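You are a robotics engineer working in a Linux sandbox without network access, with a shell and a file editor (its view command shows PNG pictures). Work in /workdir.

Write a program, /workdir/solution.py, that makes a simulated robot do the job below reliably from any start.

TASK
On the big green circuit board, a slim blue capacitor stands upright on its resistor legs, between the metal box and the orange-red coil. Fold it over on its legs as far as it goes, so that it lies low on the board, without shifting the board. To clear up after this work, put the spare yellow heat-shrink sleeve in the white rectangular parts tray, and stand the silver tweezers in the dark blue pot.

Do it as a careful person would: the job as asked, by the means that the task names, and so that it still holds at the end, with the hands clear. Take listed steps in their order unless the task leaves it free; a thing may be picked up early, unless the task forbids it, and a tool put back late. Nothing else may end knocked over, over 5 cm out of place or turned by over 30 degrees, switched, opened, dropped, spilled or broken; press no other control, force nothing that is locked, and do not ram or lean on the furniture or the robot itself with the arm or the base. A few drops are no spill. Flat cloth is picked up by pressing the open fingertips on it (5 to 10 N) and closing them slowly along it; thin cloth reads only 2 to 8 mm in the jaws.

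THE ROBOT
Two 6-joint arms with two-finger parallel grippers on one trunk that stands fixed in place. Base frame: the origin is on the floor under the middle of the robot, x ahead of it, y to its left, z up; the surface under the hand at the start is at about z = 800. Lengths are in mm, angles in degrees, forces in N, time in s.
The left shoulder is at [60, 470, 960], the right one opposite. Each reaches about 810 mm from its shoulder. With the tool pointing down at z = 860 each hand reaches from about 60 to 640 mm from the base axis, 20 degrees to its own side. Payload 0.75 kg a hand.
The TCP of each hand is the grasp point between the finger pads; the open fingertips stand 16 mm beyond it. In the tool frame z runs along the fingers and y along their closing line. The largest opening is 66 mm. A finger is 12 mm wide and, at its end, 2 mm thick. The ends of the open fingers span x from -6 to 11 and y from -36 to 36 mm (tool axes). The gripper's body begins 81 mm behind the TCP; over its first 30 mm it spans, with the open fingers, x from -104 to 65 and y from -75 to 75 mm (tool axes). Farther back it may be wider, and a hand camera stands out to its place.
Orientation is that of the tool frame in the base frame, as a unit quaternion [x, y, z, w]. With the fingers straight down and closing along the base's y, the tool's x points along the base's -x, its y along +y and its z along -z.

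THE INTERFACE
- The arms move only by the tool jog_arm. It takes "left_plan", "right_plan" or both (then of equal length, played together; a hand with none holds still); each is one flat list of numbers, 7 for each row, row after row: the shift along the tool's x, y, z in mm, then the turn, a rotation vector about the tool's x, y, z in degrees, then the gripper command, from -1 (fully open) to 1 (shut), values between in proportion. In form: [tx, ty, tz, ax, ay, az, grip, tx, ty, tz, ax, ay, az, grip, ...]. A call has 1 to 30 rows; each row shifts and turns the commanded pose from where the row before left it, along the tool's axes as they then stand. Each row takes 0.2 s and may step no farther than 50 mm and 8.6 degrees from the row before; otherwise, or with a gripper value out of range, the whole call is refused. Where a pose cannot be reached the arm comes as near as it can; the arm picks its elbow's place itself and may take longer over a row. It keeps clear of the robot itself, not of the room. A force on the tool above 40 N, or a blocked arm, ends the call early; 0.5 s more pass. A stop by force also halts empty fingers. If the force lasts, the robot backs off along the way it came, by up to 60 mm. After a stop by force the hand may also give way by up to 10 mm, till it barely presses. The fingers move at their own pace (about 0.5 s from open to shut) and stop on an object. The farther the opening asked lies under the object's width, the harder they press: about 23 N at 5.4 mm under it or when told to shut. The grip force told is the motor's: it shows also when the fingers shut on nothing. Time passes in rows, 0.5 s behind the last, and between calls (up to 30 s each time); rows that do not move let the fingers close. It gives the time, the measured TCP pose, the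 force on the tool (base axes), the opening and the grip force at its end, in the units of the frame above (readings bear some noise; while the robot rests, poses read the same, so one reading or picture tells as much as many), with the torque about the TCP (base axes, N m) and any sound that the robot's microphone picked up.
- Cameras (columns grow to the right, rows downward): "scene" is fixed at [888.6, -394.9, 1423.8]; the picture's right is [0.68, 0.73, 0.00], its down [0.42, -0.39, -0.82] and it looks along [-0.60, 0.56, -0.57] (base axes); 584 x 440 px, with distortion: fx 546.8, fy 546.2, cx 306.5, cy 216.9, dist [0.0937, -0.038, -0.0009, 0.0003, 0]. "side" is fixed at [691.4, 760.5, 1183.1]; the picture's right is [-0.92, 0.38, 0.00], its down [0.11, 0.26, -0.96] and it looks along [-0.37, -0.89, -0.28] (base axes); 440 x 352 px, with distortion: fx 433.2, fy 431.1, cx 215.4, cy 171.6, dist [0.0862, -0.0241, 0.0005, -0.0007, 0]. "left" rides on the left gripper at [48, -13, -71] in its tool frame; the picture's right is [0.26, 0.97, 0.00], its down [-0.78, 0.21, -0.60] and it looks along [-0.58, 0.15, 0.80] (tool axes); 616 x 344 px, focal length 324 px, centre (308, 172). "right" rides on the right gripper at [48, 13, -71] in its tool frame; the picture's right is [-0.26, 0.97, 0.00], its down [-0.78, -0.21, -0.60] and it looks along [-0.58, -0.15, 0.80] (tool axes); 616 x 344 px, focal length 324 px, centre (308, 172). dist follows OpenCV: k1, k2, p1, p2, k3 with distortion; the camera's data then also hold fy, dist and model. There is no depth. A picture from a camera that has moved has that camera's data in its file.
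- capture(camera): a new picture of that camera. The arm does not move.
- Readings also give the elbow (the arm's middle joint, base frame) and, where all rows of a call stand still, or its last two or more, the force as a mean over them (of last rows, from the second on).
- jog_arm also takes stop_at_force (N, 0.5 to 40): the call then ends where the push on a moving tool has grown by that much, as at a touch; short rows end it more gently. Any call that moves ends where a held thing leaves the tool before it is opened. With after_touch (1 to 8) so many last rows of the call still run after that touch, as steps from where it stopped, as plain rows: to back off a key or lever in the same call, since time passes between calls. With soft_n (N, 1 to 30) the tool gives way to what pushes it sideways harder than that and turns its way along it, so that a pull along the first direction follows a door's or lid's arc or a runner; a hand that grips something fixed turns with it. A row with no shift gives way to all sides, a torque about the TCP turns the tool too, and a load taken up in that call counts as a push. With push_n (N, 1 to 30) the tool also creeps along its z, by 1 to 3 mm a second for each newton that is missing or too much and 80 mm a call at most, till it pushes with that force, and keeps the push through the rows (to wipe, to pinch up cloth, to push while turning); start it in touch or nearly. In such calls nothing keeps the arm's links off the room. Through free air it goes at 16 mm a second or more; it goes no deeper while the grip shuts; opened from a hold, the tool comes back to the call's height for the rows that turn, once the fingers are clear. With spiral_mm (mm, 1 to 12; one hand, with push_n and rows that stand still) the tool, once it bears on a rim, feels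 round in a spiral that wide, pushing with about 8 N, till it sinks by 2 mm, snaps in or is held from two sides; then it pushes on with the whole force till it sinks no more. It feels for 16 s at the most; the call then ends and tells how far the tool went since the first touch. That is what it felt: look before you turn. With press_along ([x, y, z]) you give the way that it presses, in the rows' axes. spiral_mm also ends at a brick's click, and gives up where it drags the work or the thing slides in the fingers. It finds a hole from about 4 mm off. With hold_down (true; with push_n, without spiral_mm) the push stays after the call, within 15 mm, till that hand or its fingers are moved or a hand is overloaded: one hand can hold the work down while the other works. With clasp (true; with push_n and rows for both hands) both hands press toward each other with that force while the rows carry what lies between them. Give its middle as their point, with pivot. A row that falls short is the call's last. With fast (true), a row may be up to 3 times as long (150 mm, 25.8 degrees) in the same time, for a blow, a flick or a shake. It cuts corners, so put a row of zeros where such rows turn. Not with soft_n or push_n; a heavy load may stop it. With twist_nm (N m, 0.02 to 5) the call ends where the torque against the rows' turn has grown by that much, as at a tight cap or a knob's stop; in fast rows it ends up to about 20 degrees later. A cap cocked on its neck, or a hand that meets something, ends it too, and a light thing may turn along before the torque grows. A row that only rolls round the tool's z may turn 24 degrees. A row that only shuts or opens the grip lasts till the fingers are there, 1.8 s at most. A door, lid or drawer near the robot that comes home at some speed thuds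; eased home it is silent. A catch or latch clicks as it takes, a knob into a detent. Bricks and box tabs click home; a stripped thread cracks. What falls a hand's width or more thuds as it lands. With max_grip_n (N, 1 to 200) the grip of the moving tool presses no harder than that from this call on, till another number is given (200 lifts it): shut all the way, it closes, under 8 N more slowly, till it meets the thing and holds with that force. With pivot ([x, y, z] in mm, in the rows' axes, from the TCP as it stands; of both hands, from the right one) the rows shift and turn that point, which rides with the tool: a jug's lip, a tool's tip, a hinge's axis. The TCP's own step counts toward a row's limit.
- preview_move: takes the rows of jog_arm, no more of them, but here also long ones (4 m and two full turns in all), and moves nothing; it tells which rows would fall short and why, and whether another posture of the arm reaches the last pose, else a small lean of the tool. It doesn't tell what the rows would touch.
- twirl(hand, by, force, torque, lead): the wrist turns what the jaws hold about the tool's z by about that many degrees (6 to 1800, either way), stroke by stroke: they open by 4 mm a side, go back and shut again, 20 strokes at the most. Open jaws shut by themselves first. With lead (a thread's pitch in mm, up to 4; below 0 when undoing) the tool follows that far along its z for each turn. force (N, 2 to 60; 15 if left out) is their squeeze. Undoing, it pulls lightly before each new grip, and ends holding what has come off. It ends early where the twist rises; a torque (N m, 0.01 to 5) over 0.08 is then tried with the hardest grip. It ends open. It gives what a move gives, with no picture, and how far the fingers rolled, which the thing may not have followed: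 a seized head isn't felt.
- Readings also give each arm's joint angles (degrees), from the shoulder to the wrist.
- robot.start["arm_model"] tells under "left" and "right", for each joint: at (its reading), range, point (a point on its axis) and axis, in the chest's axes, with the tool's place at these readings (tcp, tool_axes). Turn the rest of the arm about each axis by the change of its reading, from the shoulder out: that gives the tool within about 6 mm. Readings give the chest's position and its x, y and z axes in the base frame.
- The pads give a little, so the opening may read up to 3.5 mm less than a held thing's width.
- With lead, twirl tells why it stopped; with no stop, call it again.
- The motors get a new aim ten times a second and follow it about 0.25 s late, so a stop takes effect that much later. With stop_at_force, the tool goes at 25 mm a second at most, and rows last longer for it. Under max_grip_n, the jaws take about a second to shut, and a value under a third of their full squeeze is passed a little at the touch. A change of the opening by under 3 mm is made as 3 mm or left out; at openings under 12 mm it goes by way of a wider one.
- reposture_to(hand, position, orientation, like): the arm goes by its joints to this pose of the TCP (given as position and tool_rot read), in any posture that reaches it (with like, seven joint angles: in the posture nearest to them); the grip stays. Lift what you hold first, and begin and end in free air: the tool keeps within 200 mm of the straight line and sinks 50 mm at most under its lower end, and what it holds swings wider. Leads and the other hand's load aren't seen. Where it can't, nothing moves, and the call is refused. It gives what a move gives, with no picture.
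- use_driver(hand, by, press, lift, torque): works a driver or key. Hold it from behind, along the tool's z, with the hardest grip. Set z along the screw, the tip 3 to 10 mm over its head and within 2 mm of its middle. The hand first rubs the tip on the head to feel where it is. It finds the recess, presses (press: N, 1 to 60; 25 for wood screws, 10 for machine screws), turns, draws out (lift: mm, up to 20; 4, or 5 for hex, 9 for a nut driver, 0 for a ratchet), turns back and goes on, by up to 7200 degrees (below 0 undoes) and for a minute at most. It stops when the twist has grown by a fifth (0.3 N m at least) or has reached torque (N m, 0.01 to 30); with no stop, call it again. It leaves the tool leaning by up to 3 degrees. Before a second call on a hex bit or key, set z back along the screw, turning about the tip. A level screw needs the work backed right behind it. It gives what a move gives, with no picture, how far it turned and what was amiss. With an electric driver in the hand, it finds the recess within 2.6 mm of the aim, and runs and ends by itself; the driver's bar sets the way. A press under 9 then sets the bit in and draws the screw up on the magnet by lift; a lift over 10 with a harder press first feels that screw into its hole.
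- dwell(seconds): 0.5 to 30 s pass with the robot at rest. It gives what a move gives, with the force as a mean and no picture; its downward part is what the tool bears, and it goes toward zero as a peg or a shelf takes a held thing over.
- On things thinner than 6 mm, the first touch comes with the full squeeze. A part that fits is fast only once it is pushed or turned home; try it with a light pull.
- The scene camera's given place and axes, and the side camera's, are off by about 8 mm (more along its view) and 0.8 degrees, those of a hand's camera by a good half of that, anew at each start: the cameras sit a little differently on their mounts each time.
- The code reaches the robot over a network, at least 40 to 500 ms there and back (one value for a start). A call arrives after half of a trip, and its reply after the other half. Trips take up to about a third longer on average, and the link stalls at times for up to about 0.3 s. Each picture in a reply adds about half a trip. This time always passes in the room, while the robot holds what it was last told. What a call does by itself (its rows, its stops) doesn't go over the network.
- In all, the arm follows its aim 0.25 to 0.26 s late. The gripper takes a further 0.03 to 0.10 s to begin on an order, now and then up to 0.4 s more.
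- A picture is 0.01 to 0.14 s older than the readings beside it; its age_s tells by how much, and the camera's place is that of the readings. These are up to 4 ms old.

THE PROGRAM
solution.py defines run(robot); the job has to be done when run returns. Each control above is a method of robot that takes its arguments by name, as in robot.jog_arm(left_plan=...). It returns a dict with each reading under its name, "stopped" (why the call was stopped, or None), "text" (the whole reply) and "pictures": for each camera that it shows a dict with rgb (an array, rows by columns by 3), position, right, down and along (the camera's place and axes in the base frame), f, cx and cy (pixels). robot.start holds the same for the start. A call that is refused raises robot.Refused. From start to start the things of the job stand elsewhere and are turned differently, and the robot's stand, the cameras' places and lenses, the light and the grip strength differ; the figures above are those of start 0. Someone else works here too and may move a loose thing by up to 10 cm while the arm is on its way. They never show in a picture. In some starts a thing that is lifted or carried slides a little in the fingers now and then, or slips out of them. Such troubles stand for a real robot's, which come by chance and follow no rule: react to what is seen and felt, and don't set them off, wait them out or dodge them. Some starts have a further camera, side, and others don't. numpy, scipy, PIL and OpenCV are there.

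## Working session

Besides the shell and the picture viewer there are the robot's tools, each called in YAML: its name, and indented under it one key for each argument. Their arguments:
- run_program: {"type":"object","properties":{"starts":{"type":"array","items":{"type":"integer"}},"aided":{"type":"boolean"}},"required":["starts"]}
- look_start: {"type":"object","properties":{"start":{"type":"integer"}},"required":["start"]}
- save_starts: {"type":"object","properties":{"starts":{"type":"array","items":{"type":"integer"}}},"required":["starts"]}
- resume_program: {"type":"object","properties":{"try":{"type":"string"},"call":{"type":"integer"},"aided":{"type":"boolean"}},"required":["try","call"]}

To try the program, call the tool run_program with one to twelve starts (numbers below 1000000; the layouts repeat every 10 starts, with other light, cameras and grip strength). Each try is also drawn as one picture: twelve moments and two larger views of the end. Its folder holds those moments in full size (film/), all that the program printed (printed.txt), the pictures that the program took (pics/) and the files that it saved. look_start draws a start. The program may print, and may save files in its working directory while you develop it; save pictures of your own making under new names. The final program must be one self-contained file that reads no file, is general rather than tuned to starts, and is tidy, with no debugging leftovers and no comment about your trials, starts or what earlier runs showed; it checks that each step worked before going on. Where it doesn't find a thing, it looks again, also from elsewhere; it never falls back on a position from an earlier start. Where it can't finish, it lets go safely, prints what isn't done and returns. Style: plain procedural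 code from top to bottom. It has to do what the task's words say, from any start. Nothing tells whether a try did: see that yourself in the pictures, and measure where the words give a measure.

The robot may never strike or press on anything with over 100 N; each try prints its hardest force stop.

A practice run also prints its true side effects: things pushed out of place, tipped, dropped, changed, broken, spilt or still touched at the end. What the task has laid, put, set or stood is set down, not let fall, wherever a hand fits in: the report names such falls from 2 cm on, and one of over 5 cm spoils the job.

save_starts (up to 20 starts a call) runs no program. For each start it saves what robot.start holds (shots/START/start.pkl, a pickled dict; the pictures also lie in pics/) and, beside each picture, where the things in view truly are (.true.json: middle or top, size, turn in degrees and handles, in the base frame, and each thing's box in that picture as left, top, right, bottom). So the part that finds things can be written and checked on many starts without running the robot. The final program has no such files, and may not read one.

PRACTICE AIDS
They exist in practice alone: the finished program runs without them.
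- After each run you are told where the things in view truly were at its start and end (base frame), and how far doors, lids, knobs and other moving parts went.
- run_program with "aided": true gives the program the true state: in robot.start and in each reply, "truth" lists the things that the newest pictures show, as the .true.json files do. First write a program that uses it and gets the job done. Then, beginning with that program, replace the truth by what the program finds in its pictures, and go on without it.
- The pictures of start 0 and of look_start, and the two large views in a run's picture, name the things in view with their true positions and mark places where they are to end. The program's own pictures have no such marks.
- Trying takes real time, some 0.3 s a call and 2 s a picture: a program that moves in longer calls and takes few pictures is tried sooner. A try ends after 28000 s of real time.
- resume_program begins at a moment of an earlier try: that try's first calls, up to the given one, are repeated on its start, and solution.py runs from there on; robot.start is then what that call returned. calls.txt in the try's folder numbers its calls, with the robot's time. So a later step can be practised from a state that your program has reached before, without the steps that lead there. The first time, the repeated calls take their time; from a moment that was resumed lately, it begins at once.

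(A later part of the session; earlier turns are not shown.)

```bash
cd /workdir && cat src/d_tidy.py
```

```text
# ---------------------------------------------------------------- picking up and laying down

GRASP_OPENING = 23.0
# Grasps as: how far along the thing from its middle, which way round, and the hand's lean toward its camera's view.
SLEEVE_GRASPS = list(product([0], [1, -1], range(-36, 37, 12)))
BLUNT_END_GRASPS = list(product([-39], [1], range(-36, 13, 12)))
ANY_TWEEZERS_GRASPS = list(product([-39, -10, 20], [1, -1], range(-36, 37, 12)))


def grasp_pose(arm, grasps, thing, obstacles):
    """The cost and pose of the best of these grasps across the thing's width, with the fingertips on the bench."""
    poses = []
    for (offset, way, lean), skew in product(grasps, (0, -10, 10)):
        place, ahead = level(thing.place + offset * thing.along) + BENCH_Z * UP, turn(skew * UP) @ thing.along * -way
        poses.append((1.5 * abs(lean) + 2 * abs(skew), make_pose(place, hand_axes(ahead, ahead, lean))))
    return best_pose(arm, poses, GRASP_OPENING, obstacles)


def moved_with(pose, thing, goal):
    """The hand's pose after it has shifted and turned a lying thing to the goal, at the same height."""
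    swing = turn(np.degrees(np.arctan2(np.cross(thing.along, goal.along)[2], thing.along @ goal.along)) * UP)
    place = level(goal.place) + swing @ (pose[:3, 3] - level(thing.place))
    return make_pose(place, swing @ pose[:3, :3])


def touch_down(arm, pose):
    """Lower the hand till it stops on what is under the pose."""
    for depth in (0, 4, 8, 12):
        height = hand_pose(arm)[2, 3]
        stopped = not move(arm, [shifted(pose, -depth * UP)], pace=5, rests=2, push=0 * UP)
        if stopped or (depth > 0 and height - hand_pose(arm)[2, 3] < 2.0):
            break


def is_holding(arm, kind):
    """Whether the thing is between the shut fingers. If not, it will be looked for under them."""
    if kind.thinnest < arm.opening < 14.0:
        return True
    arm.seen[kind.name] = level(hand_pose(arm)[:3, 3]) + BENCH_Z * UP
    return False


def let_go(arm):
    """Open the fingers just enough, lift them, and open them fully."""
    set_opening(arm, max(arm.opening + 8.0, 14.0))
    lift_off(arm)


def pick_up(arm, kind, thing, pose, obstacles):
    """Take a thing off the bench by this grasp, corrected by a last look. The grasp as it was made, or None."""
    over = make_pose(thing.place + kind.look_from * unit(level(pose[:3, 0])), pose[:3, :3])
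    way_in = np.linspace(raised(arm, over, 45), raised(arm, pose, 45), 4)
    height = 45 if min(clearance(each, FULL_OPENING, obstacles) for each in way_in) > 15 else 100
    if not travel(arm, raised(arm, over, height), rests=4):
        return None
    seen = kind.find(look(arm), thing.place)
    seen.along *= np.sign(seen.along @ thing.along)
    if seen.score < 0.8 * kind.least or np.linalg.norm(seen.place - thing.place) > 20 or seen.along @ thing.along < 0.96:
        return None
    pose = moved_with(pose, thing, seen)
    thing.place, thing.along = seen.place, seen.along
    set_opening(arm, GRASP_OPENING)
    if not travel(arm, shifted(pose, 12 * UP), height):
        return None
    settle(arm, shifted(pose, 12 * UP), 3.5)
    touch_down(arm, pose)
    set_opening(arm, kind.closed)
    grasp = hand_pose(arm)
    if is_holding(arm, kind):
        move(arm, [raised(arm, grasp, 30)], pace=10, rests=2)
    if is_holding(arm, kind):
        return grasp
    let_go(arm)
    return None


def lay_down(arm, kind, pose, height=CLEAR_HEIGHT):
    """Carry what is held at this height to the pose, and set it down there."""
    over = shifted(pose, 20 * UP)
    if travel(arm, over, height) and is_holding(arm, kind):
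        settle(arm, over, 2.5)
        touch_down(arm, pose)
        arm.seen[kind.name] = pose[:3, 3]
        let_go(arm)


def put_back(arm, kind, grasp):
    """If the thing is still held, lay it down where it was picked up."""
    if arm.grip > 0 and is_holding(arm, kind):
        lay_down(arm, kind, grasp)


# ---------------------------------------------------------------- the sleeve

def lay_in_tray(arm, grasp, sleeve, room, pot):
    """Carry the sleeve to the free place in the tray, low unless the pot is in the way, and set it down there."""
    out = np.cross(unit(level(room.place - arm.shoulder)), UP)
    place = level(room.place) + (BENCH_Z + TRAY_FLOOR + 2) * UP
    poses = []
    for way, lean in product((1, -1), (0, 12, 24, 36)):
        turned = moved_with(grasp, sleeve, SimpleNamespace(place=place, along=way * room.along))
        poses.append((1.5 * lean, make_pose(place, turn(lean * out) @ turned[:3, :3])))
    pose = best_pose(arm, poses, 14.0, pot_points(pot))[1]
    if pose is None:
        raise Unfinished("the %s hand cannot reach into the tray" % arm.side)
    past_pot = np.linalg.norm(level(np.linspace(grasp[:3, 3], place, 12) - pot.place), axis=1).min() < 130
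    lay_down(arm, SLEEVE, pose, CLEAR_HEIGHT if past_pot else 30)


def put_sleeve_in_tray(arm):
    """True if the sleeve is seen to lie in the tray; otherwise make one try at putting it there."""
    pot = SimpleNamespace(place=arm.seen[POT.name]) if POT.name in arm.seen else search(arm, POT)
    tray, sleeve = search(arm, TRAY), search(arm, SLEEVE)
    if in_box(sleeve.place, tray, -8):
        return True
    room, obstacles = find_room(tray.view, tray), np.vstack([pot_points(pot), tray_points(tray)])
    pose = grasp_pose(arm, SLEEVE_GRASPS, sleeve, obstacles)[1]
    if pose is None:
        raise Unfinished("the %s hand cannot get at the sleeve" % arm.side)
    grasp = pick_up(arm, SLEEVE, sleeve, pose, obstacles)
    if grasp is not None:
        try:
            lay_in_tray(arm, grasp, sleeve, room, pot)
        finally:
            put_back(arm, SLEEVE, grasp)
    return False


# ---------------------------------------------------------------- the tweezers

EASY, HARD = 55.0, 85.0                 # costs of taking the tweezers and standing them in the pot


def as_held(tweezers, grasp):
    """The tweezers' foot and the way they point, in the axes of the hand that grasps them."""
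    foot = tweezers.place + TWEEZERS_LENGTH / 2 * tweezers.along - grasp[:3, 3]
    return foot @ grasp[:3, :3] * [1, 0, 1], tweezers.along @ grasp[:3, :3]


def holding_upright(foot, pointing, place, ahead, slant):
    """The hand's pose that puts the foot of held tweezers at the place, their top slanting ahead."""
    axes = hand_axes(ahead, ahead, 90 - slant - np.degrees(np.arctan2(pointing[2], pointing[0])))
    return make_pose(place - axes @ foot, axes)


def over_pot(held, pot, ahead):
    return holding_upright(*held, pot.place + 28 * UP, ahead, 8)


def standing_pose(arm, tweezers, grasp, pot):
    """The cost and pose in which held tweezers all but stand on the pot's floor, about to lean on its far rim."""
    held, poses = as_held(tweezers, grasp), []
    for slant, bearing in product((12, 18, 24), range(-80, 81, 20)):
        ahead = turn(bearing * UP) @ unit(level(pot.place - arm.shoulder))
        aside = POT_RADIUS - 10 - (POT_HEIGHT - POT_FLOOR) * np.tan(np.radians(slant))
        pose = holding_upright(*held, level(pot.place) + aside * ahead + (BENCH_Z + POT_FLOOR + 2) * UP, ahead, slant)
        cramped = max(0.0, 215 - stretch(arm, over_pot(held, pot, ahead)))
        if cramped < 40:
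            poses.append((slant - 12 + abs(bearing) / 10 + cramped / 2, pose))
    return best_pose(arm, poses, 16.0, pot_points(pot))


def blunt_end_grasp(arm, tweezers, pot, obstacles):
    """The cost and pose of the grasp with which this arm best takes the tweezers and stands them in the pot."""
    grasps = [grasp_pose(arm, [grasp], tweezers, obstacles) for grasp in BLUNT_END_GRASPS]
    rated = [(cost + standing_pose(arm, tweezers, pose, pot)[0], pose) for cost, pose in grasps if cost < HARD]
    return min(rated, key=lambda pair: pair[0], default=(np.inf, None))


def handier_place(arm, tweezers, grasp, pot, obstacles):
    """The nearest place on bare bench to carry the tweezers to, from which a hand can easily stand them in the pot."""
    park(arm)
    view = fixed_view(arm.robot, "scene")
    bare = ndimage.median_filter(balanced(view).min(axis=2), 5) > 0.55
    for shift in sorted(grid(np.zeros(3), [120, 120], 40).reshape(-1, 3), key=np.linalg.norm):
        for angle in (0, 40, -40, 80, -80, 120, -120, 160, -160):
            goal = SimpleNamespace(place=tweezers.place + shift, along=turn(angle * UP) @ tweezers.along,
                                   length=TWEEZERS_LENGTH, width=10.0)
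            under = goal.place + grid(np.zeros(3), [75, 20], 2.5) @ np.array([goal.along, np.cross(UP, goal.along), UP])
            if (np.multiply(*sample(view, bare, under)).mean() > 0.95 and not in_box(obstacles, goal, 25).any()
                    and best_pose(arm, [(0, moved_with(grasp, tweezers, goal))], GRASP_OPENING, obstacles)[0] < 25
                    and any(blunt_end_grasp(each, goal, pot, obstacles)[0] < EASY for each in (arm, arm.other))):
                return goal
    return None


def lay_tweezers_handier(arm, tweezers, pot, obstacles):
    """Take the tweezers in any way, and lay them down where they can be taken by their blunt end."""
    pose = grasp_pose(arm, ANY_TWEEZERS_GRASPS, tweezers, obstacles)[1]
    goal = None if pose is None else handier_place(arm, tweezers, pose, pot, obstacles)
    if goal is None:
        raise Unfinished("the %s hand cannot get the tweezers to the pot" % arm.side)
    grasp = pick_up(arm, TWEEZERS, tweezers, pose, obstacles)
    if grasp is not None:
        try:
            lay_down(arm, TWEEZERS, moved_with(grasp, tweezers, goal))
        finally:
            put_back(arm, TWEEZERS, grasp)


def follow_pot(arm, pot):
    """True if the scene camera shows that the pot has been moved; its place is then moved by as much."""
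    before, now = pot.from_afar, find_pot(fixed_view(arm.robot, "scene"), pot.place)
    if min(before.score, now.score) < POT.least or np.linalg.norm(now.place - before.place) < 8:
        return False
    pot.place, pot.from_afar = pot.place + now.place - before.place, now
    arm.seen[POT.name] = pot.place
    return True


def stand_in_pot(arm, grasp, tweezers, pot):
    """Turn the held tweezers points down over the pot, lower them to its floor and let go."""
    held = as_held(tweezers, grasp)
    for _ in range(3):
        pose = standing_pose(arm, tweezers, grasp, pot)[1]
        if pose is None:
            raise Unfinished("the %s hand cannot reach into the pot" % arm.side)
        ahead = np.cross(pose[:3, 1], UP)
        over = over_pot(held, pot, ahead)
        before = raised(arm, make_pose(over[:3, 3], hand_axes(ahead, ahead, 30)), 0)
        way_in = [holding_upright(*held, pot.place - 20 * UP, ahead, 9), shifted(pose, 12 * UP - 5 * ahead)]
        arrived = (move(arm, [raised(arm, hand_pose(arm), 150), before], pace=30, rests=0)
                   and any(move(arm, [over], pace=30, rests=3) for _ in range(3)))
        if not is_holding(arm, TWEEZERS):
            return
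        if not arrived or follow_pot(arm, pot):
            continue
        settle(arm, over, 4.0)
        if is_holding(arm, TWEEZERS) and move(arm, way_in, pace=12, rests=3) and is_holding(arm, TWEEZERS):
            move(arm, [pose], pace=4, rests=2)
            set_opening(arm, 26.0)
            move(arm, [shifted(pose, 10 * UP - 20 * pose[:3, 2]), shifted(over, -25 * over[:3, 2])], pace=12, rests=0)
            set_opening(arm, FULL_OPENING)
        else:
            move(arm, [over], pace=12, rests=0)
        move(arm, [before], pace=30, rests=0)
        if not is_holding(arm, TWEEZERS):
            return


def tweezers_stand_in_pot(arm):
    """Look into the pot, from up to three sides."""
    pot = search(arm, POT)
    return shows_tweezers_in(pot.view, pot) or any(
        shows_tweezers_in(view, find_pot(view, pot.place))
        for bearing in (50, -50) for view in look_around(arm, pot.place, [(290, bearing)]))


def stand_tweezers_in_pot(arm):
    """Make one try at standing the tweezers in the pot. True if they are then seen to stand there."""
    pot = search(arm, POT)
    pot.from_afar = find_pot(fixed_view(arm.robot, "scene"), pot.place)
    obstacles = np.vstack([pot_points(pot), tray_points(search(arm, TRAY))])
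    tweezers = search(arm, TWEEZERS)
    (cost, pose), (others_cost, _) = (blunt_end_grasp(each, tweezers, pot, obstacles) for each in (arm, arm.other))
    if min(cost, others_cost) > HARD:
        lay_tweezers_handier(arm, tweezers, pot, obstacles)
        return False
    if cost > others_cost + 10:
        raise Unfinished("the %s hand is badly placed for the tweezers and the pot" % arm.side)
    grasp = pick_up(arm, TWEEZERS, tweezers, pose, obstacles)
    if grasp is None:
        return False
    try:
        stand_in_pot(arm, grasp, tweezers, pot)
    finally:
        put_back(arm, TWEEZERS, grasp)
    lift_off(arm)
    return tweezers_stand_in_pot(arm)
```

```bash
cd /workdir && cat src/b_see.py
```

```text
# ---------------------------------------------------------------- colours and shapes

def ramp(values, low, high):
    return np.clip((values - low) / (high - low), 0.0, 1.0)


def balanced(view):
    """The picture scaled so that the light bench top is white, of brightness 1."""
    palest = view.rgb.min(axis=2)
    low, high = np.percentile(palest, [85, 95])
    return np.float32(view.rgb / np.maximum(view.rgb[(palest >= low) & (palest <= high)].mean(axis=0), 1))


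def colour_map(view, name):
    """How much each pixel has the named colour, from 0 to 1; "wire" is what is thin and bright."""
    if name == "wire":
        light = np.log(np.float32(view.rgb[..., 0]) + 30)
        return ramp(ndimage.gaussian_filter(light, 0.7) - ndimage.median_filter(light, 9), 0.0, 0.4)
    rgb = 200 * balanced(view) if name in ("slate", "yellow") else np.float32(view.rgb)
    total = rgb.sum(axis=2)
    r, g, b = np.moveaxis(rgb, 2, 0) / (total + 20)
    if name == "green":
        return ramp(g - r, 0.12, 0.22) * ramp(g - b, 0.0, 0.06)
    if name == "red":
        return ramp(r - g, 0.13, 0.28)
    if name == "navy":
        return ramp(b - g, 0.04, 0.16) * ramp(g - r, 0.16, 0.08)
    if name == "slate":
        return ramp(b - r, 0.04, 0.1) * ramp(b - r, 0.45, 0.35) * ramp(b - g, 0.0, 0.04) * ramp(total, 420, 340)
    return ramp(g - b - np.abs(r - g), 0.03, 0.16)


def sample(view, image, points):
    """The image's values where the points lie in the view, and which of them can be seen there."""
    pixels = np.float32(project(view, points)).reshape(len(points), -1, 2).clip(-10, 2000)
    shown = cv2.remap(np.uint8(~view.hidden), pixels, None, cv2.INTER_NEAREST).reshape(points.shape[:-1]) > 0
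    values = cv2.remap(np.float32(image), pixels, None, cv2.INTER_LINEAR, borderMode=cv2.BORDER_REPLICATE)
    return values.reshape(shown.shape + image.shape[2:]), shown


def vote(views, name, points):
    """How well the views that show each point agree that it has the named colour."""
    values, shown = zip(*(sample(view, colour_map(view, name), points) for view in views))
    return np.sum(np.multiply(values, shown), axis=0) / (np.sum(shown, axis=0) + 0.5)


def grid(centre, reach, step):
    """Points all round the centre, as far as `reach` along each axis; a level sheet if two are given."""
    lines = [np.arange(-far, far + 1e-6, step) for far in reach] + [0.0] * (3 - len(reach))
    return centre + np.stack(np.meshgrid(*lines, indexing="ij"), axis=-1).squeeze()


def search_sheet(near, height):
    """Points at this height to search on, and their spacing: finely round a place, else all over the bench."""
    if near is None:
        return grid([420, 0, BENCH_Z + height], [300, 620], 2.0), 2.0
    return grid(level(near) + (BENCH_Z + height) * UP, [170, 170], 1.0), 1.0


def blobs(mask):
    """The connected parts of a mask, the largest first."""
    labels, count = ndimage.label(mask, np.ones((3, 3)))
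    sizes = np.bincount(labels.ravel())
    return [labels == label for label in sorted(range(1, count + 1), key=lambda label: -sizes[label])[:25]]


def box_round(points):
    """Middle, direction, length and width of the smallest level box round the points."""
    middle, sides, angle = cv2.minAreaRect(points[:, :2].astype(np.float32))
    along = turn((angle + 90 * (sides[1] > sides[0])) * UP)[:, 0]
    return SimpleNamespace(place=np.append(middle, points[:, 2].mean()), along=along,
                           length=max(sides), width=min(sides))


def in_box(points, box, margin=0.0):
    return ((np.abs((points - box.place) @ box.along) < box.length / 2 + margin)
            & (np.abs((points - box.place) @ np.cross(UP, box.along)) < box.width / 2 + margin))


def best_match(wanted, unwanted, points, step, shape, angles):
    """Place, direction and score of the best fit of a shape to two images laid on the points.

    The shape gives two masks over its own axes: where the first image counts for it, and the second against.
    """
    spots = grid(np.zeros(3), [84, 84], step)

    def fit(angle):
        inside, outside = shape(*np.moveaxis(spots @ turn(angle * UP), 2, 0)[:2])
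        scores = (cv2.filter2D(np.float32(wanted), -1, np.float32(inside / inside.sum()))
                  - cv2.filter2D(np.float32(unwanted), -1, np.float32(outside / outside.sum())))
        return SimpleNamespace(place=points.reshape(-1, 3)[scores.argmax()], along=turn(angle * UP)[:, 0],
                               score=scores.max(), angle=angle)

    best = max(map(fit, angles), key=lambda match: match.score)
    finer = best.angle + np.linspace(-0.5, 0.5, 7) * (angles[1] - angles[0])
    return max(map(fit, finer), key=lambda match: match.score)


# ---------------------------------------------------------------- finding the things

BODY_HEIGHT = 22.0                      # of the middle of the capacitor's body over the board
LEAD_ASIDE = 2.5                        # of its free lead from the body's middle, toward the metal box
FULL_FOLD = 68.0
SLEEVE_LENGTH, SLEEVE_RADIUS = 32.0, 3.5
TRAY_LENGTH, TRAY_WIDTH, TRAY_HEIGHT, TRAY_FLOOR = 110.0, 84.0, 14.0, 3.0
POT_RADIUS, POT_HEIGHT, POT_FLOOR = 40.0, 80.0, 6.0
TWEEZERS_LENGTH = 121.0


def find_board(views):
    """The box round the largest green patch on the bench, or None."""
    points = grid([550, 0, BENCH_Z + BOARD_HEIGHT], [450, 700], 2.0)
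    green = ndimage.binary_opening(vote(views, "green", points) > 0.3, iterations=2)
    patches = blobs(ndimage.binary_closing(green, iterations=8))
    if patches and patches[0].sum() * 2.0 ** 2 > 3000:
        return box_round(points[patches[0]])
    return None


def find_capacitor(views, board):
    """The middle of the navy body that stands above the board beside something red, or None."""
    reach = board.length / 2 + 20
    points = grid(board.place + BODY_HEIGHT * UP, [reach, reach, 6], 1.5)
    navy, red = (ndimage.gaussian_filter(vote(views, name, points), 1.0).mean(axis=2) for name in ("navy", "red"))
    points = points.mean(axis=2)
    score = navy * ndimage.maximum_filter(red, 17) * in_box(points, board)
    return points.reshape(-1, 3)[score.argmax()] if score.max() > 0.03 else None


def centre_capacitor(views, rough):
    """The middle of the upright body, from close views."""
    points = grid(rough, [12, 12, 20], 0.5)
    score = ndimage.gaussian_filter(vote(views, "navy", points) ** 2, [3, 3, 9], mode="constant")
    return points.reshape(-1, 3)[score.argmax()]


def on_arc(foot, ahead, angle, radius):
    """The point so far up the capacitor when it is folded by this angle."""
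    return foot + radius * (np.cos(np.radians(angle)) * UP + np.sin(np.radians(angle)) * ahead)


def line_up(view, earlier, place):
    """Correct a view's pose so that the board round the place lies as in the nearest earlier view.

    Returns how far the board seemed shifted, or None if the pictures do not match.
    """
    nearest = min(earlier, key=lambda other: np.linalg.norm(other.pose[:3, 3] - view.pose[:3, 3]))
    patch = sample(nearest, nearest.rgb, grid(place, [25, 25], 0.25))[0]
    fit = cv2.matchTemplate(sample(view, view.rgb, grid(place, [45, 45], 0.25))[0], patch, cv2.TM_CCOEFF_NORMED)
    if fit.max() < 0.45:
        return None
    shift = grid(np.zeros(3), [20, 20], 0.25).reshape(-1, 3)[fit.argmax()]
    view.pose = shifted(view.pose, -shift)
    return shift


def fold_angle(views, foot, ahead):
    """By how much the capacitor is folded, or None: roughly by its body, then finely by its free lead."""
    angles, side = np.arange(-10, 85, 0.5), np.cross(UP, ahead)
    ups = np.array([on_arc(0.0, ahead, angle, 1.0) for angle in angles])[:, None, None]
    body = foot + (BODY_HEIGHT + np.arange(-4, 5)[:, None]) * ups + np.arange(-2, 2.1, 0.5)[:, None, None] * side
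    navy = ndimage.gaussian_filter((vote(views, "navy", body) ** 2).mean(axis=(1, 2)), 8)
    radii = np.arange(32, 50)[:, None]
    lead = foot + radii * ups + (np.arange(-1, 5.1, 0.25)[:, None, None] + 0.07 * (radii - 41)) * side
    wire = vote(views, "wire", lead).mean(axis=2).max(axis=1) * (navy > 0.6 * navy.max())
    return angles[wire.argmax()] if navy.max() > 0.06 and wire.max() > 0.35 else None


def sleeve_shape(u, v):
    outside = np.maximum(np.abs(u) - SLEEVE_LENGTH / 2, np.abs(v) - SLEEVE_RADIUS)
    return ramp(outside, 2.0, 0.0), ramp(np.abs(outside - 6.0), 4.0, 3.0)


def find_sleeve(view, near=None):
    points, step = search_sheet(near, SLEEVE_RADIUS)
    yellow, shown = sample(view, colour_map(view, "yellow"), points)
    green = sample(view, colour_map(view, "green"), points)[0]
    return best_match(yellow * shown, yellow + green, points, step, sleeve_shape, np.arange(0, 180, 6))


def tray_shape(u, v):
    corner = 9.0
    u, v = np.abs(u) - TRAY_LENGTH / 2 + corner, np.abs(v) - TRAY_WIDTH / 2 + corner
    off_rim = np.abs(np.hypot(u.clip(0), v.clip(0)) + np.maximum(u, v).clip(None, 0) - corner + 1.7)
    return ramp(off_rim, 2.0, 0.5), ramp(np.abs(off_rim - 4.5), 2.0, 1.0)


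def find_tray(view, near=None):
    """The best match of a pale, narrow rim."""
    points, step = search_sheet(near, TRAY_HEIGHT)
    light, shown = sample(view, np.log(balanced(view).min(axis=2) + 0.05), points)
    ridge = np.tanh((light - ndimage.gaussian_filter(light, 4 / step)) / 0.05) / 2
    ridge *= shown & (ndimage.minimum_filter(light, int(12 / step) | 1) > np.log(0.3))
    tray = best_match(ridge, ridge, points, step, tray_shape, np.arange(0, 180, 4))
    tray.length, tray.width = TRAY_LENGTH, TRAY_WIDTH
    return tray


def pot_shape(u, v):
    """The ring outside is open on one side, where the pot's wall shows."""
    radius = np.hypot(u, v)
    return radius < POT_RADIUS, (radius > POT_RADIUS) & (radius < POT_RADIUS + 10) & (u > -15)


def find_pot(view, near=None):
    points, step = search_sheet(near, POT_HEIGHT)
    slate, shown = sample(view, colour_map(view, "slate"), points)
    slate = np.where(shown, slate, 0.4)
    return best_match(slate, slate, points, step, pot_shape, np.arange(0, 360, 30))


def line_shape(u, v):
    line = ramp(np.maximum(np.abs(u) - 11, np.abs(v)), 1.5, 0.5)
    return line, line


def shows_tweezers_in(view, pot):
    """Whether a thin straight thing shows in the pot's mouth."""
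    points = grid(pot.place, [45, 45], 1.0)
    light = sample(view, np.log(view.rgb[..., 0] + 30.0), points)[0]
    marked = np.abs(ndimage.gaussian_filter(light, 0.8) - ndimage.median_filter(light, 15)).clip(0, 0.3)
    marked *= np.linalg.norm(points - pot.place, axis=2) < POT_RADIUS - 8
    return best_match(marked, 0 * marked, points, 1.0, line_shape, np.arange(0, 180, 8)).score > 0.16


def tweezers_shape(u, v):
    """The points lie toward +u; the ground beyond the two ends weighs most."""
    half = TWEEZERS_LENGTH / 2
    half_width = np.interp(u, [-half, -30, 12, 35, half], [3.8, 3.9, 5.0, 3.5, 0.5])
    outside = np.maximum(np.abs(v) - half_width, np.abs(u) - half)
    ends = ramp(np.abs(np.abs(u) - half - 12), 7.0, 6.0) * ramp(np.abs(v), 5.0, 4.0)
    return ramp(outside, 2.0, 1.0), ramp(np.abs(outside - 6.5), 4.0, 3.0) + 10 * ends


def bluntness(view, place, along):
    """How abruptly the tweezers end on this side of their middle."""
    points = place + grid([TWEEZERS_LENGTH / 2, 0, 0], [10, 3], 0.5) @ np.array([along, np.cross(UP, along), UP])
    profile = np.median(np.log(sample(view, view.rgb, points)[0] + 20), axis=1)
    return np.linalg.norm(profile[6:] - profile[:-6], axis=1).max()


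def find_tweezers(view, near=None):
    """The best match of a slim grey thing that stands out from light, plain ground."""
    points, step = search_sheet(near, 2.0)
    rgb, shown = sample(view, balanced(view), points)
    ground = cv2.medianBlur(np.uint8(np.clip(160 * rgb, 0, 255)), int(36 / step) | 1) / 160
    contrast = np.mean(np.log((rgb + 0.1) / (ground + 0.1)) ** 2, axis=2)
    marked = np.tanh(ndimage.gaussian_filter(contrast, 1.0 / step) / 0.12 ** 2)
    shown &= ground.max(axis=2) > 0.55
    tray = find_tray(view, near)
    if tray.score > 0.3:
        shown &= ~in_box(on_plane(view, project(view, points), BENCH_Z + TRAY_HEIGHT / 2), tray, 6)
    grey = ramp(rgb.min(axis=2), 0.2, 0.4) * ramp(rgb.min(axis=2) / (rgb.max(axis=2) + 0.01), 0.4, 0.6)
    images = np.where(shown, marked * grey, 0.2), np.where(shown, marked, 0.2)
    match = best_match(*images, points, step, tweezers_shape, np.arange(0, 360, 4))
    if bluntness(view, match.place, match.along) > bluntness(view, match.place, -match.along):
        return best_match(*images, points, step, tweezers_shape, match.angle + np.array([178, 182]))
    return match


def room_shape(u, v):
    """The sleeve with a finger on each side of it."""
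    footprint = ramp(np.hypot(u / 25, v / 16), 1.0, 0.6)
    return footprint, footprint


def find_room(view, tray):
    """The place and direction on the tray's floor where the least is in the sleeve's way."""
    points = grid(level(tray.place) + (BENCH_Z + TRAY_FLOOR + 2) * UP, [70, 70], 1.0)
    light, shown = sample(view, np.log(balanced(view).mean(axis=2) + 0.05), points)
    parts = ramp(np.abs(ndimage.gaussian_filter(light, 0.7) - ndimage.gaussian_filter(light, 2.5)), 0.02, 0.05)
    taken = np.where(shown & in_box(points, tray, -5), parts * in_box(points, tray, -13), 1.0)
    return best_match(0 * taken, taken, points, 1.0, room_shape, np.arange(0, 180, 15))
```

```bash
cd /workdir && cat src/c_fold.py src/e_main.py src/dev.py; cat t44.py; cat t48.py t49.py
```

```text
# ---------------------------------------------------------------- looking for things

SLEEVE = SimpleNamespace(name="sleeve", find=find_sleeve, least=0.55, look_from=20.0, closed=3.5, thinnest=4.8)
TWEEZERS = SimpleNamespace(name="tweezers", find=find_tweezers, least=0.6, look_from=46.0, closed=0.0, thinnest=0.7)
TRAY = SimpleNamespace(name="tray", find=find_tray, least=0.45)
POT = SimpleNamespace(name="pot", find=find_pot, least=0.75)
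CLOSE_STATIONS = [(175, -20), (170, 30), (180, 70)]


def nearer_arm(arm, place):
    return min((arm, arm.other), key=lambda each: np.linalg.norm(each.shoulder - place))


def locate_board(arm):
    """The board as the fixed cameras show it, or else as the hand's camera does from here and there."""
    views = fixed_views(arm.robot)
    for y in (0, 200, -200, 400, -400):
        board = find_board(views)
        if board is not None:
            return board
        park(arm.other)
        views = look_around(arm, np.array([560, y, BENCH_Z]), [(380, 0)]) or views
    raise Unfinished("the board cannot be found")


def survey(arm, board):
    """Views of the board from several sides, other ones each time, on which the arm is then calibrated."""
    park(arm.other)
    distance, aside = np.linalg.norm(level(board.place - arm.shoulder)) / 2, (0, 12, -12)[arm.surveys % 3]
    arm.surveys += 1
    stations = [(share * distance, bearing + aside) for share, bearing in ((1.2, 0), (1, -33), (0.88, 0), (1, 35))]
    views = [arm.first_view] + look_around(arm, board.place, stations)
    calibrate(arm, views)
    return views


def study_capacitor(arm, board):
    """Find the upright capacitor from afar and then from close by; it folds across the board's length."""
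    views = survey(arm, board)
    board = find_board(views) or board
    rough = find_capacitor(views, board)
    close = [] if rough is None else look_around(arm, rough, CLOSE_STATIONS, 70)
    if len(close) > 1:
        calibrate(arm, views + close)
        body, board = centre_capacitor(close, rough), find_board(views + close) or board
        foot, ahead = body - BODY_HEIGHT * UP, np.cross(board.along, UP) * np.sign(board.along @ (body - board.place))
        angle = fold_angle(close, foot, ahead)
        if angle is not None and abs(angle) < 8:
            return SimpleNamespace(foot=foot, ahead=ahead, aim=rough, views=close)
    raise Unfinished("the upright capacitor cannot be found")


def places_to_look(arm, kind):
    """Where a thing was seen last, where the fixed cameras suggest it, and then the bench piece by piece."""
    if kind.name in arm.seen:
        yield arm.seen[kind.name]
    park(arm)
    for match in sorted(map(kind.find, fixed_views(arm.robot)), key=lambda match: -match.score):
        yield match.place
    for x, y in product((370, 520), (0, 150, 300, -150, 450)):
        yield np.array([x, y * np.sign(arm.shoulder[1]), BENCH_Z])


def search(arm, kind):
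    """Find a thing in the middle of a close view of this hand's camera."""
    for guess in places_to_look(arm, kind):
        place = guess
        for bearing in (0, 10, 50, -50):
            for view in look_around(arm, place, [(290, bearing)]):
                match = kind.find(view, place)
                match.view = view
                if match.score > kind.least and np.linalg.norm(level(match.place - place)) < 35:
                    arm.seen[kind.name] = match.place
                    return match
                place = match.place if match.score > 0.7 * kind.least else None
            if place is None or np.linalg.norm(level(place - guess)) > 180:
                break
    raise Unfinished("the %s cannot be found" % kind.name)


def pot_points(pot):
    """Points on the pot's wall, for the hand to keep clear of."""
    ring = np.array([turn(angle * UP)[:, 0] for angle in range(0, 360, 6)])
    return np.vstack([pot.place + POT_RADIUS * ring - depth * UP for depth in range(0, 80, 10)])


def tray_points(tray):
    """Points on the tray's rim, for the hand to keep clear of."""
    ring = np.array([turn(angle * UP)[:, 0] for angle in range(0, 360, 6)])
    half_sides = np.array([tray.along / (TRAY_LENGTH / 2), np.cross(UP, tray.along) / (TRAY_WIDTH / 2)])
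    return tray.place + ring / np.abs(ring @ half_sides.T).max(axis=1, keepdims=True)


def best_pose(arm, poses, opening, obstacles):
    """Of poses listed with their costs, the one that the hand reaches best and with room round it, or None."""
    rated = []
    for cost, pose in poses:
        room = clearance(pose, opening, obstacles)
        joints = joints_for(arm, pose) if room > 1 else None
        if joints is not None:
            strain = (max(0, WELL_BENT - joints[2], joints[2] - 135) + max(0, 20 - abs(joints[4]))
                      + abs(joints[3]) / 8 + abs(joints[5]) / 40)
            rated.append((cost + strain + 3 * max(0, 10 - room), pose))
    return min(rated, key=lambda pair: pair[0], default=(np.inf, None))


# ---------------------------------------------------------------- folding the capacitor

HOLDING_FORCE, FOLDING_FORCE = 16.0, 13.0


def leaning_pose(place, toward, lean, drift=0.0, roll=0.0):
    """The fingertips at the place, swung by `lean` toward a direction and drifting to its left."""
    side = np.cross(UP, toward)
    along = unit(np.sin(np.radians(lean)) * toward + drift * side - np.cos(np.radians(lean)) * UP)
    across = unit(side - along * (side @ along))
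    return make_pose(place, np.column_stack([np.cross(across, along), across, along]) @ turn(roll * UP))


def holding_pose(arm):
    """The pose of shut fingers on a bare patch of the board, as near the capacitor as the other hand lets them."""
    park(arm.other)
    views = survey(arm, locate_board(arm))
    board, obstacles = find_board(views), pot_points(search(arm, POT))
    if board is None:
        raise Unfinished("the %s hand does not see the board" % arm.side)
    points = grid(board.place, [160, 160], 1.5)
    room = 1.5 * ndimage.distance_transform_edt(vote(views, "green", points) > 0.4)
    off_middle = (points - board.place) @ board.along * np.sign(board.along @ (arm.shoulder - board.place))
    costs = np.abs(off_middle - 75) / 3 + 5 * (12 - room).clip(0)
    chosen = (costs == ndimage.minimum_filter(costs, 9)) & (room > 7) & (off_middle > 68)
    poses = []
    for cost, spot in zip(costs[chosen], points[chosen]):
        for lean, swing, roll in product(range(14, 47, 2), range(-40, 41, 10), (-30, 0, 30)):
            pose = leaning_pose(spot, turn(swing * UP) @ unit(level(spot - arm.shoulder)), lean, roll=roll)
            if EASY_STRETCH - 8 < stretch(arm, pose) < EASY_STRETCH + 16:
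                poses.append((cost + abs(swing) / 4 + abs(roll) / 15, pose))
    pose = best_pose(arm, poses, 0.0, obstacles)[1]
    if pose is None:
        raise Unfinished("the %s hand has no room to hold the board" % arm.side)
    return pose


def rest_on_board(arm, pose):
    """Set the shut fingers down lightly, by lowering upper arm and forearm together. True if they are there."""
    joints, lowering = joints_for(arm, pose), np.array([0, 1.0, 0.6, 0, 0, 0])
    if not travel(arm, forward(arm, joints + arm.offsets - 3.5 * lowering)[0]):
        return False
    set_opening(arm, 0.0)
    move_joints(arm, [joints - 1.8 * lowering], pace=8, rests=3)
    view = look(arm)
    green, shown = sample(view, colour_map(view, "green"), grid(pose[:3, 3], [25, 25], 1.0))
    if np.sum(green * shown) < 0.2 * shown.sum():
        raise Unfinished("the board is no longer where it was")
    move_joints(arm, [joints - 0.7 * lowering], pace=8, rests=2)
    move_joints(arm, [joints], pace=4, push=-1.0 * UP)
    return distance_to(arm, pose) < 14


def on_lead(arm, capacitor, angle, radius):
    """The pose of the shut hand on the capacitor's free lead, when that is folded by this angle.

    The fingers' flat faces the arm at first. The hand leans away from the metal box, and leans ahead
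    more as the fold goes on, so that shoulder and elbow each keep moving one way.
    """
    foot, ahead, side = capacitor.foot, capacitor.ahead, np.cross(UP, capacitor.ahead)
    bearing = unit(level(foot - arm.shoulder)) @ side
    drift = np.sign(bearing) * np.interp(abs(bearing), [0.45, 0.51], [0.14, 0.2])
    last = leaning_pose(on_arc(foot, ahead, FULL_FOLD, 36), ahead, 38, drift)
    wanted_stretch = np.clip(stretch(arm, last), 576, 591) + 3.0 * (1 - angle / FULL_FOLD)
    place = on_arc(foot, ahead, angle, radius) + on_arc(LEAD_ASIDE * side, ahead, angle - 90, 2.0)
    roll = 90 - np.interp(angle, [0, 55], [35 * bearing, 0])
    leans = np.arange(50.0, 9.0, -2.0)
    stretches = [stretch(arm, leaning_pose(place, ahead, lean, drift, roll)) for lean in leans]
    return leaning_pose(place, ahead, np.interp(wanted_stretch, stretches, leans), drift, roll)


def look_at_capacitor(arm, capacitor, stations):
    """New close views of the capacitor, lined up with the first ones, and how far the board seems shifted."""
    views = look_around(arm, capacitor.aim, stations, 70)
    shifts = [line_up(view, capacitor.views, capacitor.foot + 3 * UP - 12 * capacitor.ahead) for view in views]
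    views = [view for view, shift in zip(views, shifts) if shift is not None]
    if not views:
        raise Unfinished("the board is no longer where it was")
    return views, np.mean([shift for shift in shifts if shift is not None], axis=0)


def reach_behind(arm, capacitor):
    """Bring the shut fingers behind the lead. True if they are there."""
    poses = [on_lead(arm, capacitor, capacitor.angle - back, radius)
             for back, radius in ((24, 76), (20, 59), (16, 50), (10, 45))]
    if not travel(arm, raised(arm, poses[0], 100), 100, rests=0):
        return False
    set_opening(arm, 0.0)
    if not (move(arm, poses[:2], pace=12, rests=2) and move(arm, poses[2:3], pace=5, rests=2)
            and move(arm, poses[3:], pace=4, rests=3)):
        return False
    settle(arm, poses[3], 7.0)
    return distance_to(arm, poses[3]) < 11


def fold_over(arm, capacitor):
    """Follow the lead through the rest of its fold in one go, and press it down at the end."""
    out = unit(level(capacitor.foot - arm.shoulder))
    angles = np.arange(FULL_FOLD, capacitor.angle - 6, -6.0)[::-1]
    poses = [on_lead(arm, capacitor, angle, np.interp(angle, [0, FULL_FOLD], [44, 42])) for angle in angles]
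    pushes = [on_arc(0.0, out, angle + 105, np.interp(angle - capacitor.angle, [0, 15], [0, 3.5])) for angle in angles]
    move(arm, poses + poses[-1:], pace=11, rests=2, push=pushes + [on_arc(0.0, out, 175, FOLDING_FORCE)])


def lift_off(arm):
    """Take any push off the fingers, lift them, and open them."""
    if hand_pose(arm)[2, 3] < BENCH_Z + 70:
        move(arm, [hand_pose(arm), raised(arm, hand_pose(arm), 75)], pace=12, rests=0)
    if arm.grip > -1.0:
        set_opening(arm, FULL_OPENING)


def fold_capacitor(arm):
    """Fold the capacitor with one hand while the other holds the board down, till it is seen to lie low."""
    board = locate_board(arm)
    pusher = nearer_arm(arm, board.place)
    holder = pusher.other
    first = study_capacitor(pusher, board)
    hold = holding_pose(holder)
    angle = 0.0
    for _ in range(4):
        park(pusher)
        pushed = False
        if rest_on_board(holder, hold):
            shift = look_at_capacitor(pusher, first, CLOSE_STATIONS[:1])[1]
            now = SimpleNamespace(foot=first.foot + shift, ahead=first.ahead, angle=angle)
            pushed = reach_behind(pusher, now) and any(press(holder, -HOLDING_FORCE * UP) for _ in range(3))
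            if pushed:
                fold_over(pusher, now)
        lift_off(pusher)
        lift_off(holder)
        park(holder)
        before, angle = angle, fold_angle(look_at_capacitor(pusher, first, CLOSE_STATIONS)[0], first.foot, first.ahead)
        if angle is None:
            raise Unfinished("the capacitor no longer shows in the pictures")
        if angle > FULL_FOLD - 2.6 or (pushed and min(before, angle) > FULL_FOLD - 7 and angle < before + 1):
            return True
    raise Unfinished("the capacitor is folded by only %.0f degrees" % angle)


# ---------------------------------------------------------------- the job

def clear_away(arm):
    """Lift and open both hands and park them, as far as that can be done."""
    for each, action in product((arm, arm.other), (lift_off, park)):
        try:
            action(each)
        except (Unfinished, arm.robot.Refused) as error:
            print("The %s arm could not be cleared away: %s" % (each.side, error))


def keep_trying(job, step, arm, tries):
    """Repeat a step till it sees its work done, changing hands where one cannot go on."""
    reason = "it was not seen to be done"
    for _ in range(tries):
        try:
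            if step is not fold_capacitor:
                park(arm.other)
                if not arm.calibrated:
                    survey(arm, locate_board(arm))
            if step(arm):
                print("Done:", job)
                return
            lift_off(arm)
        except (Unfinished, arm.robot.Refused) as error:
            reason, arm = error, arm.other
            clear_away(arm)
    print("Not done: %s (%s)" % (job, reason))


def run(robot):
    left, right = make_arm(robot, "left"), make_arm(robot, "right")
    left.other, right.other = right, left
    left.seen = right.seen = {}
    keep_trying("fold the capacitor over", fold_capacitor, left, 5)
    keep_trying("put the sleeve in the tray", put_sleeve_in_tray, left, 9)
    keep_trying("stand the tweezers in the pot", stand_tweezers_in_pot, left, 12)
    clear_away(left)

# ---- development helpers
import pickle, time
np.set_printoptions(precision=1,suppress=True,linewidth=200)
LOG=[];NOTES=[]
def say(*a):
    NOTES.append((len(LOG),)+a); print(len(LOG),*a)
def newest(name):
    for n,kw,r in LOG[::-1]:
        if n!='jog_arm':
            t=[t for t in r.get('truth',[]) if name in t['name'] and 'centre' in t]
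            if t: return t[0]
def spy(name,after):
    f=globals()[name]
    def g(*a,**k):
        r=f(*a,**k)
        try: after(r,*a,**k)
        except Exception as e: print('spy',name,repr(e))
        return r
    globals()[name]=g
def err(arm,pose): return hand_pose(arm)[:3,3]-pose[:3,3]
def cap():
    c=newest('upright blue'); return c and (c['now'],c['pivot'][:2])
spy('rest_on_board',lambda r,a,p:say('rest',r,err(a,p)))
spy('reach_behind',lambda r,a,c:say('behind',r,err(a,on_lead(a,c,c.angle-10,45))))
spy('fold_over',lambda r,a,c:say('end',err(a,on_lead(a,c,68,42))))
spy('fold_angle',lambda r,*a:len(LOG)>30 and say('angle',r,cap()))
spy('search',lambda r,a,k:NOTES.append((len(LOG),a.side[0],k.name,r.place[:2],r.score)))
def tilt():
    t=newest('curved'); return t and t['centre']
spy('shows_tweezers_in',lambda r,*a:say('in pot',r,tilt()))
SEEN=[]
def record(kind):
    f=kind.find
    def g(view,near=None):
        m=f(view,near)
        if view.arm is not None: SEEN.append((kind.name,len(LOG)-1,view.arm.side,view.pose.copy(),near,m.place,m.along,m.score))
        return m
    kind.find=g
for kind in (SLEEVE,TWEEZERS,TRAY,POT): record(kind)
spy('pick_up',lambda r,a,k,t,p,o:say('picked',r is not None,a.opening,None if r is None else ('z %.1f'%r[2,3],(r[:3,3]-t.place)[:2],round(np.degrees(np.arccos(-r[2,2]))))))
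spy('follow_pot',lambda r,a,p:say('pot moved',p.place) if r else say('pot seen',round(p.from_afar.score,2),round(find_pot(make_view(LOG[-1][2]['pictures']['scene']),p.place).score,2)))
spy('handier_place',lambda r,*a:say('handier',r))
_init=Unfinished.__init__
def _say_init(self,*a): say('unfinished',*a); _init(self,*a)
Unfinished.__init__=_say_init
_mj=move_joints
def move_joints(arm,waypoints,*a,**k):
    pts=[arm.joints]+list(waypoints)
    for p,q in zip(pts,pts[1:]):
        z=[forward(arm,j+arm.offsets)[0][2,3] for j in np.linspace(p,q,9)]
        if min(z)<min(z[0],z[-1])-28: say('sink',arm.side,round(z[0]),round(min(z)),round(z[-1]))
    return _mj(arm,waypoints,*a,**k)
spy('play',lambda r,a,*x,**k:r or say('STOP',a.side,(LOG[-1][2]['stopped'] or '')[:70] or [l[:110] for l in LOG[-1][2]['text'].split('\n') if 'reach' in l]))
job=run
def run(robot):
    for name in ('jog_arm','capture'):
        def mk(name,f):
            def g(**kw):
                r=f(**kw); LOG.append((name,kw,r)); return r
            return g
        setattr(robot,name,mk(name,getattr(robot,name)))
    LOG.append(('start',{},robot.start))
    try: job(robot)
    finally: pickle.dump((LOG,NOTES),open('log.pkl','wb'));pickle.dump(SEEN,open('seen.pkl','wb'))
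exec(open('replay.py').read())
for f in 'b_see c_fold d_tidy'.split(): exec(open(f'src/{f}.py').read())
T={0:((357,31,173),(443,-106)),1:((336,26,-164),(374,-86)),2:((403,-45,18),(406,-245)),3:((302,24,-131),(424,44)),4:((363,93,153),(357,-18)),5:((361,-8,171),(328,-119)),6:((347,-11,-104),(388,-204)),7:((299,35,91),(348,-247)),8:((316,3,-100),(438,-191)),9:((471,101,-95),(434,-123))}
for s,((x,y,yaw),p) in T.items():
    st=pickle.load(open(f'shots/{s}/start.pkl','rb'));rb=SimpleNamespace(start=st)
    tw=SimpleNamespace(place=np.array([x,y,802.]),along=-turn(yaw*UP)[:,0]);pot=SimpleNamespace(place=np.array([*p,880.]))
    dy={2:-50,7:-50,4:50}.get(s,0)
    tray=SimpleNamespace(place=np.array([380,150+dy,814.]),along=np.array([0,1.,0]))
    obs=np.vstack([pot_points(pot),tray_points(tray)])
    for h in ('left','right'):
        a=make_arm(rb,h)
        t0=time.time();c,g=blunt_end_grasp(a,tw,pot,obs);t0=time.time()-t0
        if g is None: print(s,h,'no grasp');continue
        c2,sp=standing_pose(a,tw,g,pot)
        if sp is None: print(s,h,round(c),'no stand');continue
        held=as_held(tw,g);ahead=np.cross(sp[:3,1],UP)
        over=over_pot(held,pot,ahead)
        before=raised(a,make_pose(over[:3,3],hand_axes(ahead,ahead,30)),0)
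        J=[joints_for(a,q) for q in (g,before,over,sp,shifted(over,-25*over[:3,2]))]
        print(s,h[0],round(c),round(c2),'lean',round(np.degrees(np.arccos(-g[2,2]))),*[None if j is None else np.round(j[2:]).astype(int) for j in J],'%.1f'%t0,round(np.degrees(np.arccos(-sp[2,2]))))
exec(open('replay.py').read())
for f in 'b_see c_fold d_tidy'.split(): exec(open(f'src/{f}.py').read())
import glob
D=[]
for run in sorted(glob.glob('runs/02[2378]*')):
    L,N=pickle.load(open(run+'/log.pkl','rb'));S=pickle.load(open(run+'/seen.pkl','rb'))
    for s in S:
        if s[0]!='pot' or s[7]<0.75: continue
        r=L[s[1]][2];v=make_view(r['pictures'][s[2]]);v.pose=s[3];v.hidden[:]=False
        tw=[t for t in r['truth'] if 'curved' in t['name'] and 'centre' in t]
        D.append((run,s[1],v,s[5],bool(tw and tw[0]['centre'][2]>830)))
pickle.dump(D,open('pots.pkl','wb'))
exec(open('replay.py').read())
for f in 'b_see c_fold d_tidy'.split(): exec(open(f'src/{f}.py').read())
from mont import mont
np.set_printoptions(precision=2)
D=pickle.load(open('pots.pkl','rb'))
def score(view,place,mode,half=11,R=8,clip=0.3,add=30.):
    points = grid(place, [45, 45], 1.0)
    light = sample(view, np.log(view.rgb+add), points)[0]
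    marked = np.abs(ndimage.gaussian_filter(light, (0.8,0.8,0)) - ndimage.median_filter(light, (15,15,1)))
    marked={'r':marked[...,0],'max':marked.max(2),'mean':marked.mean(2),'b':marked[...,2]}[mode].clip(0,clip)
    marked *= np.linalg.norm(points - place, axis=2) < POT_RADIUS - R
    def shape(u,v):
        line = ramp(np.maximum(np.abs(u) - half, np.abs(v)), 1.5, 0.5);return line,line
    return best_match(marked, 0 * marked, points, 1.0, shape, np.arange(0, 180, 8)).score
f=np.array([d[4] for d in D])
for args in (('r',11,8,.3),('max',11,8,.3),('max',11,8,.3,10.),('mean',11,8,.3,10.),('b',11,8,.3,10.),('max',14,8,.2,10.),('max',18,8,.2,10.)):
    s=np.array([score(v,p,*args) for _,_,v,p,_ in D])
    print(args,len(f),f.sum(),'empty',np.sort(s[~f])[-5:],'full',np.sort(s[f])[:8])
    if args==('max',11,8,.3,10.): keep=s
idx=[i for i in np.argsort(keep) if f[i]][:14]+[i for i in np.argsort(-keep) if not f[i]][:7]
ims=[]
for i in idx:
    _,_,v,p,_=D[i];im=np.uint8(np.clip(sample(v,v.rgb,grid(p,[60,60],0.5))[0]*1.5,0,255)).copy();cv2.putText(im,'%s %.2f'%(D[i][0][5:],keep[i]),(3,14),0,0.45,(255,0,0),1);ims.append(im)
mont(ims,7,'v/a.png')
```

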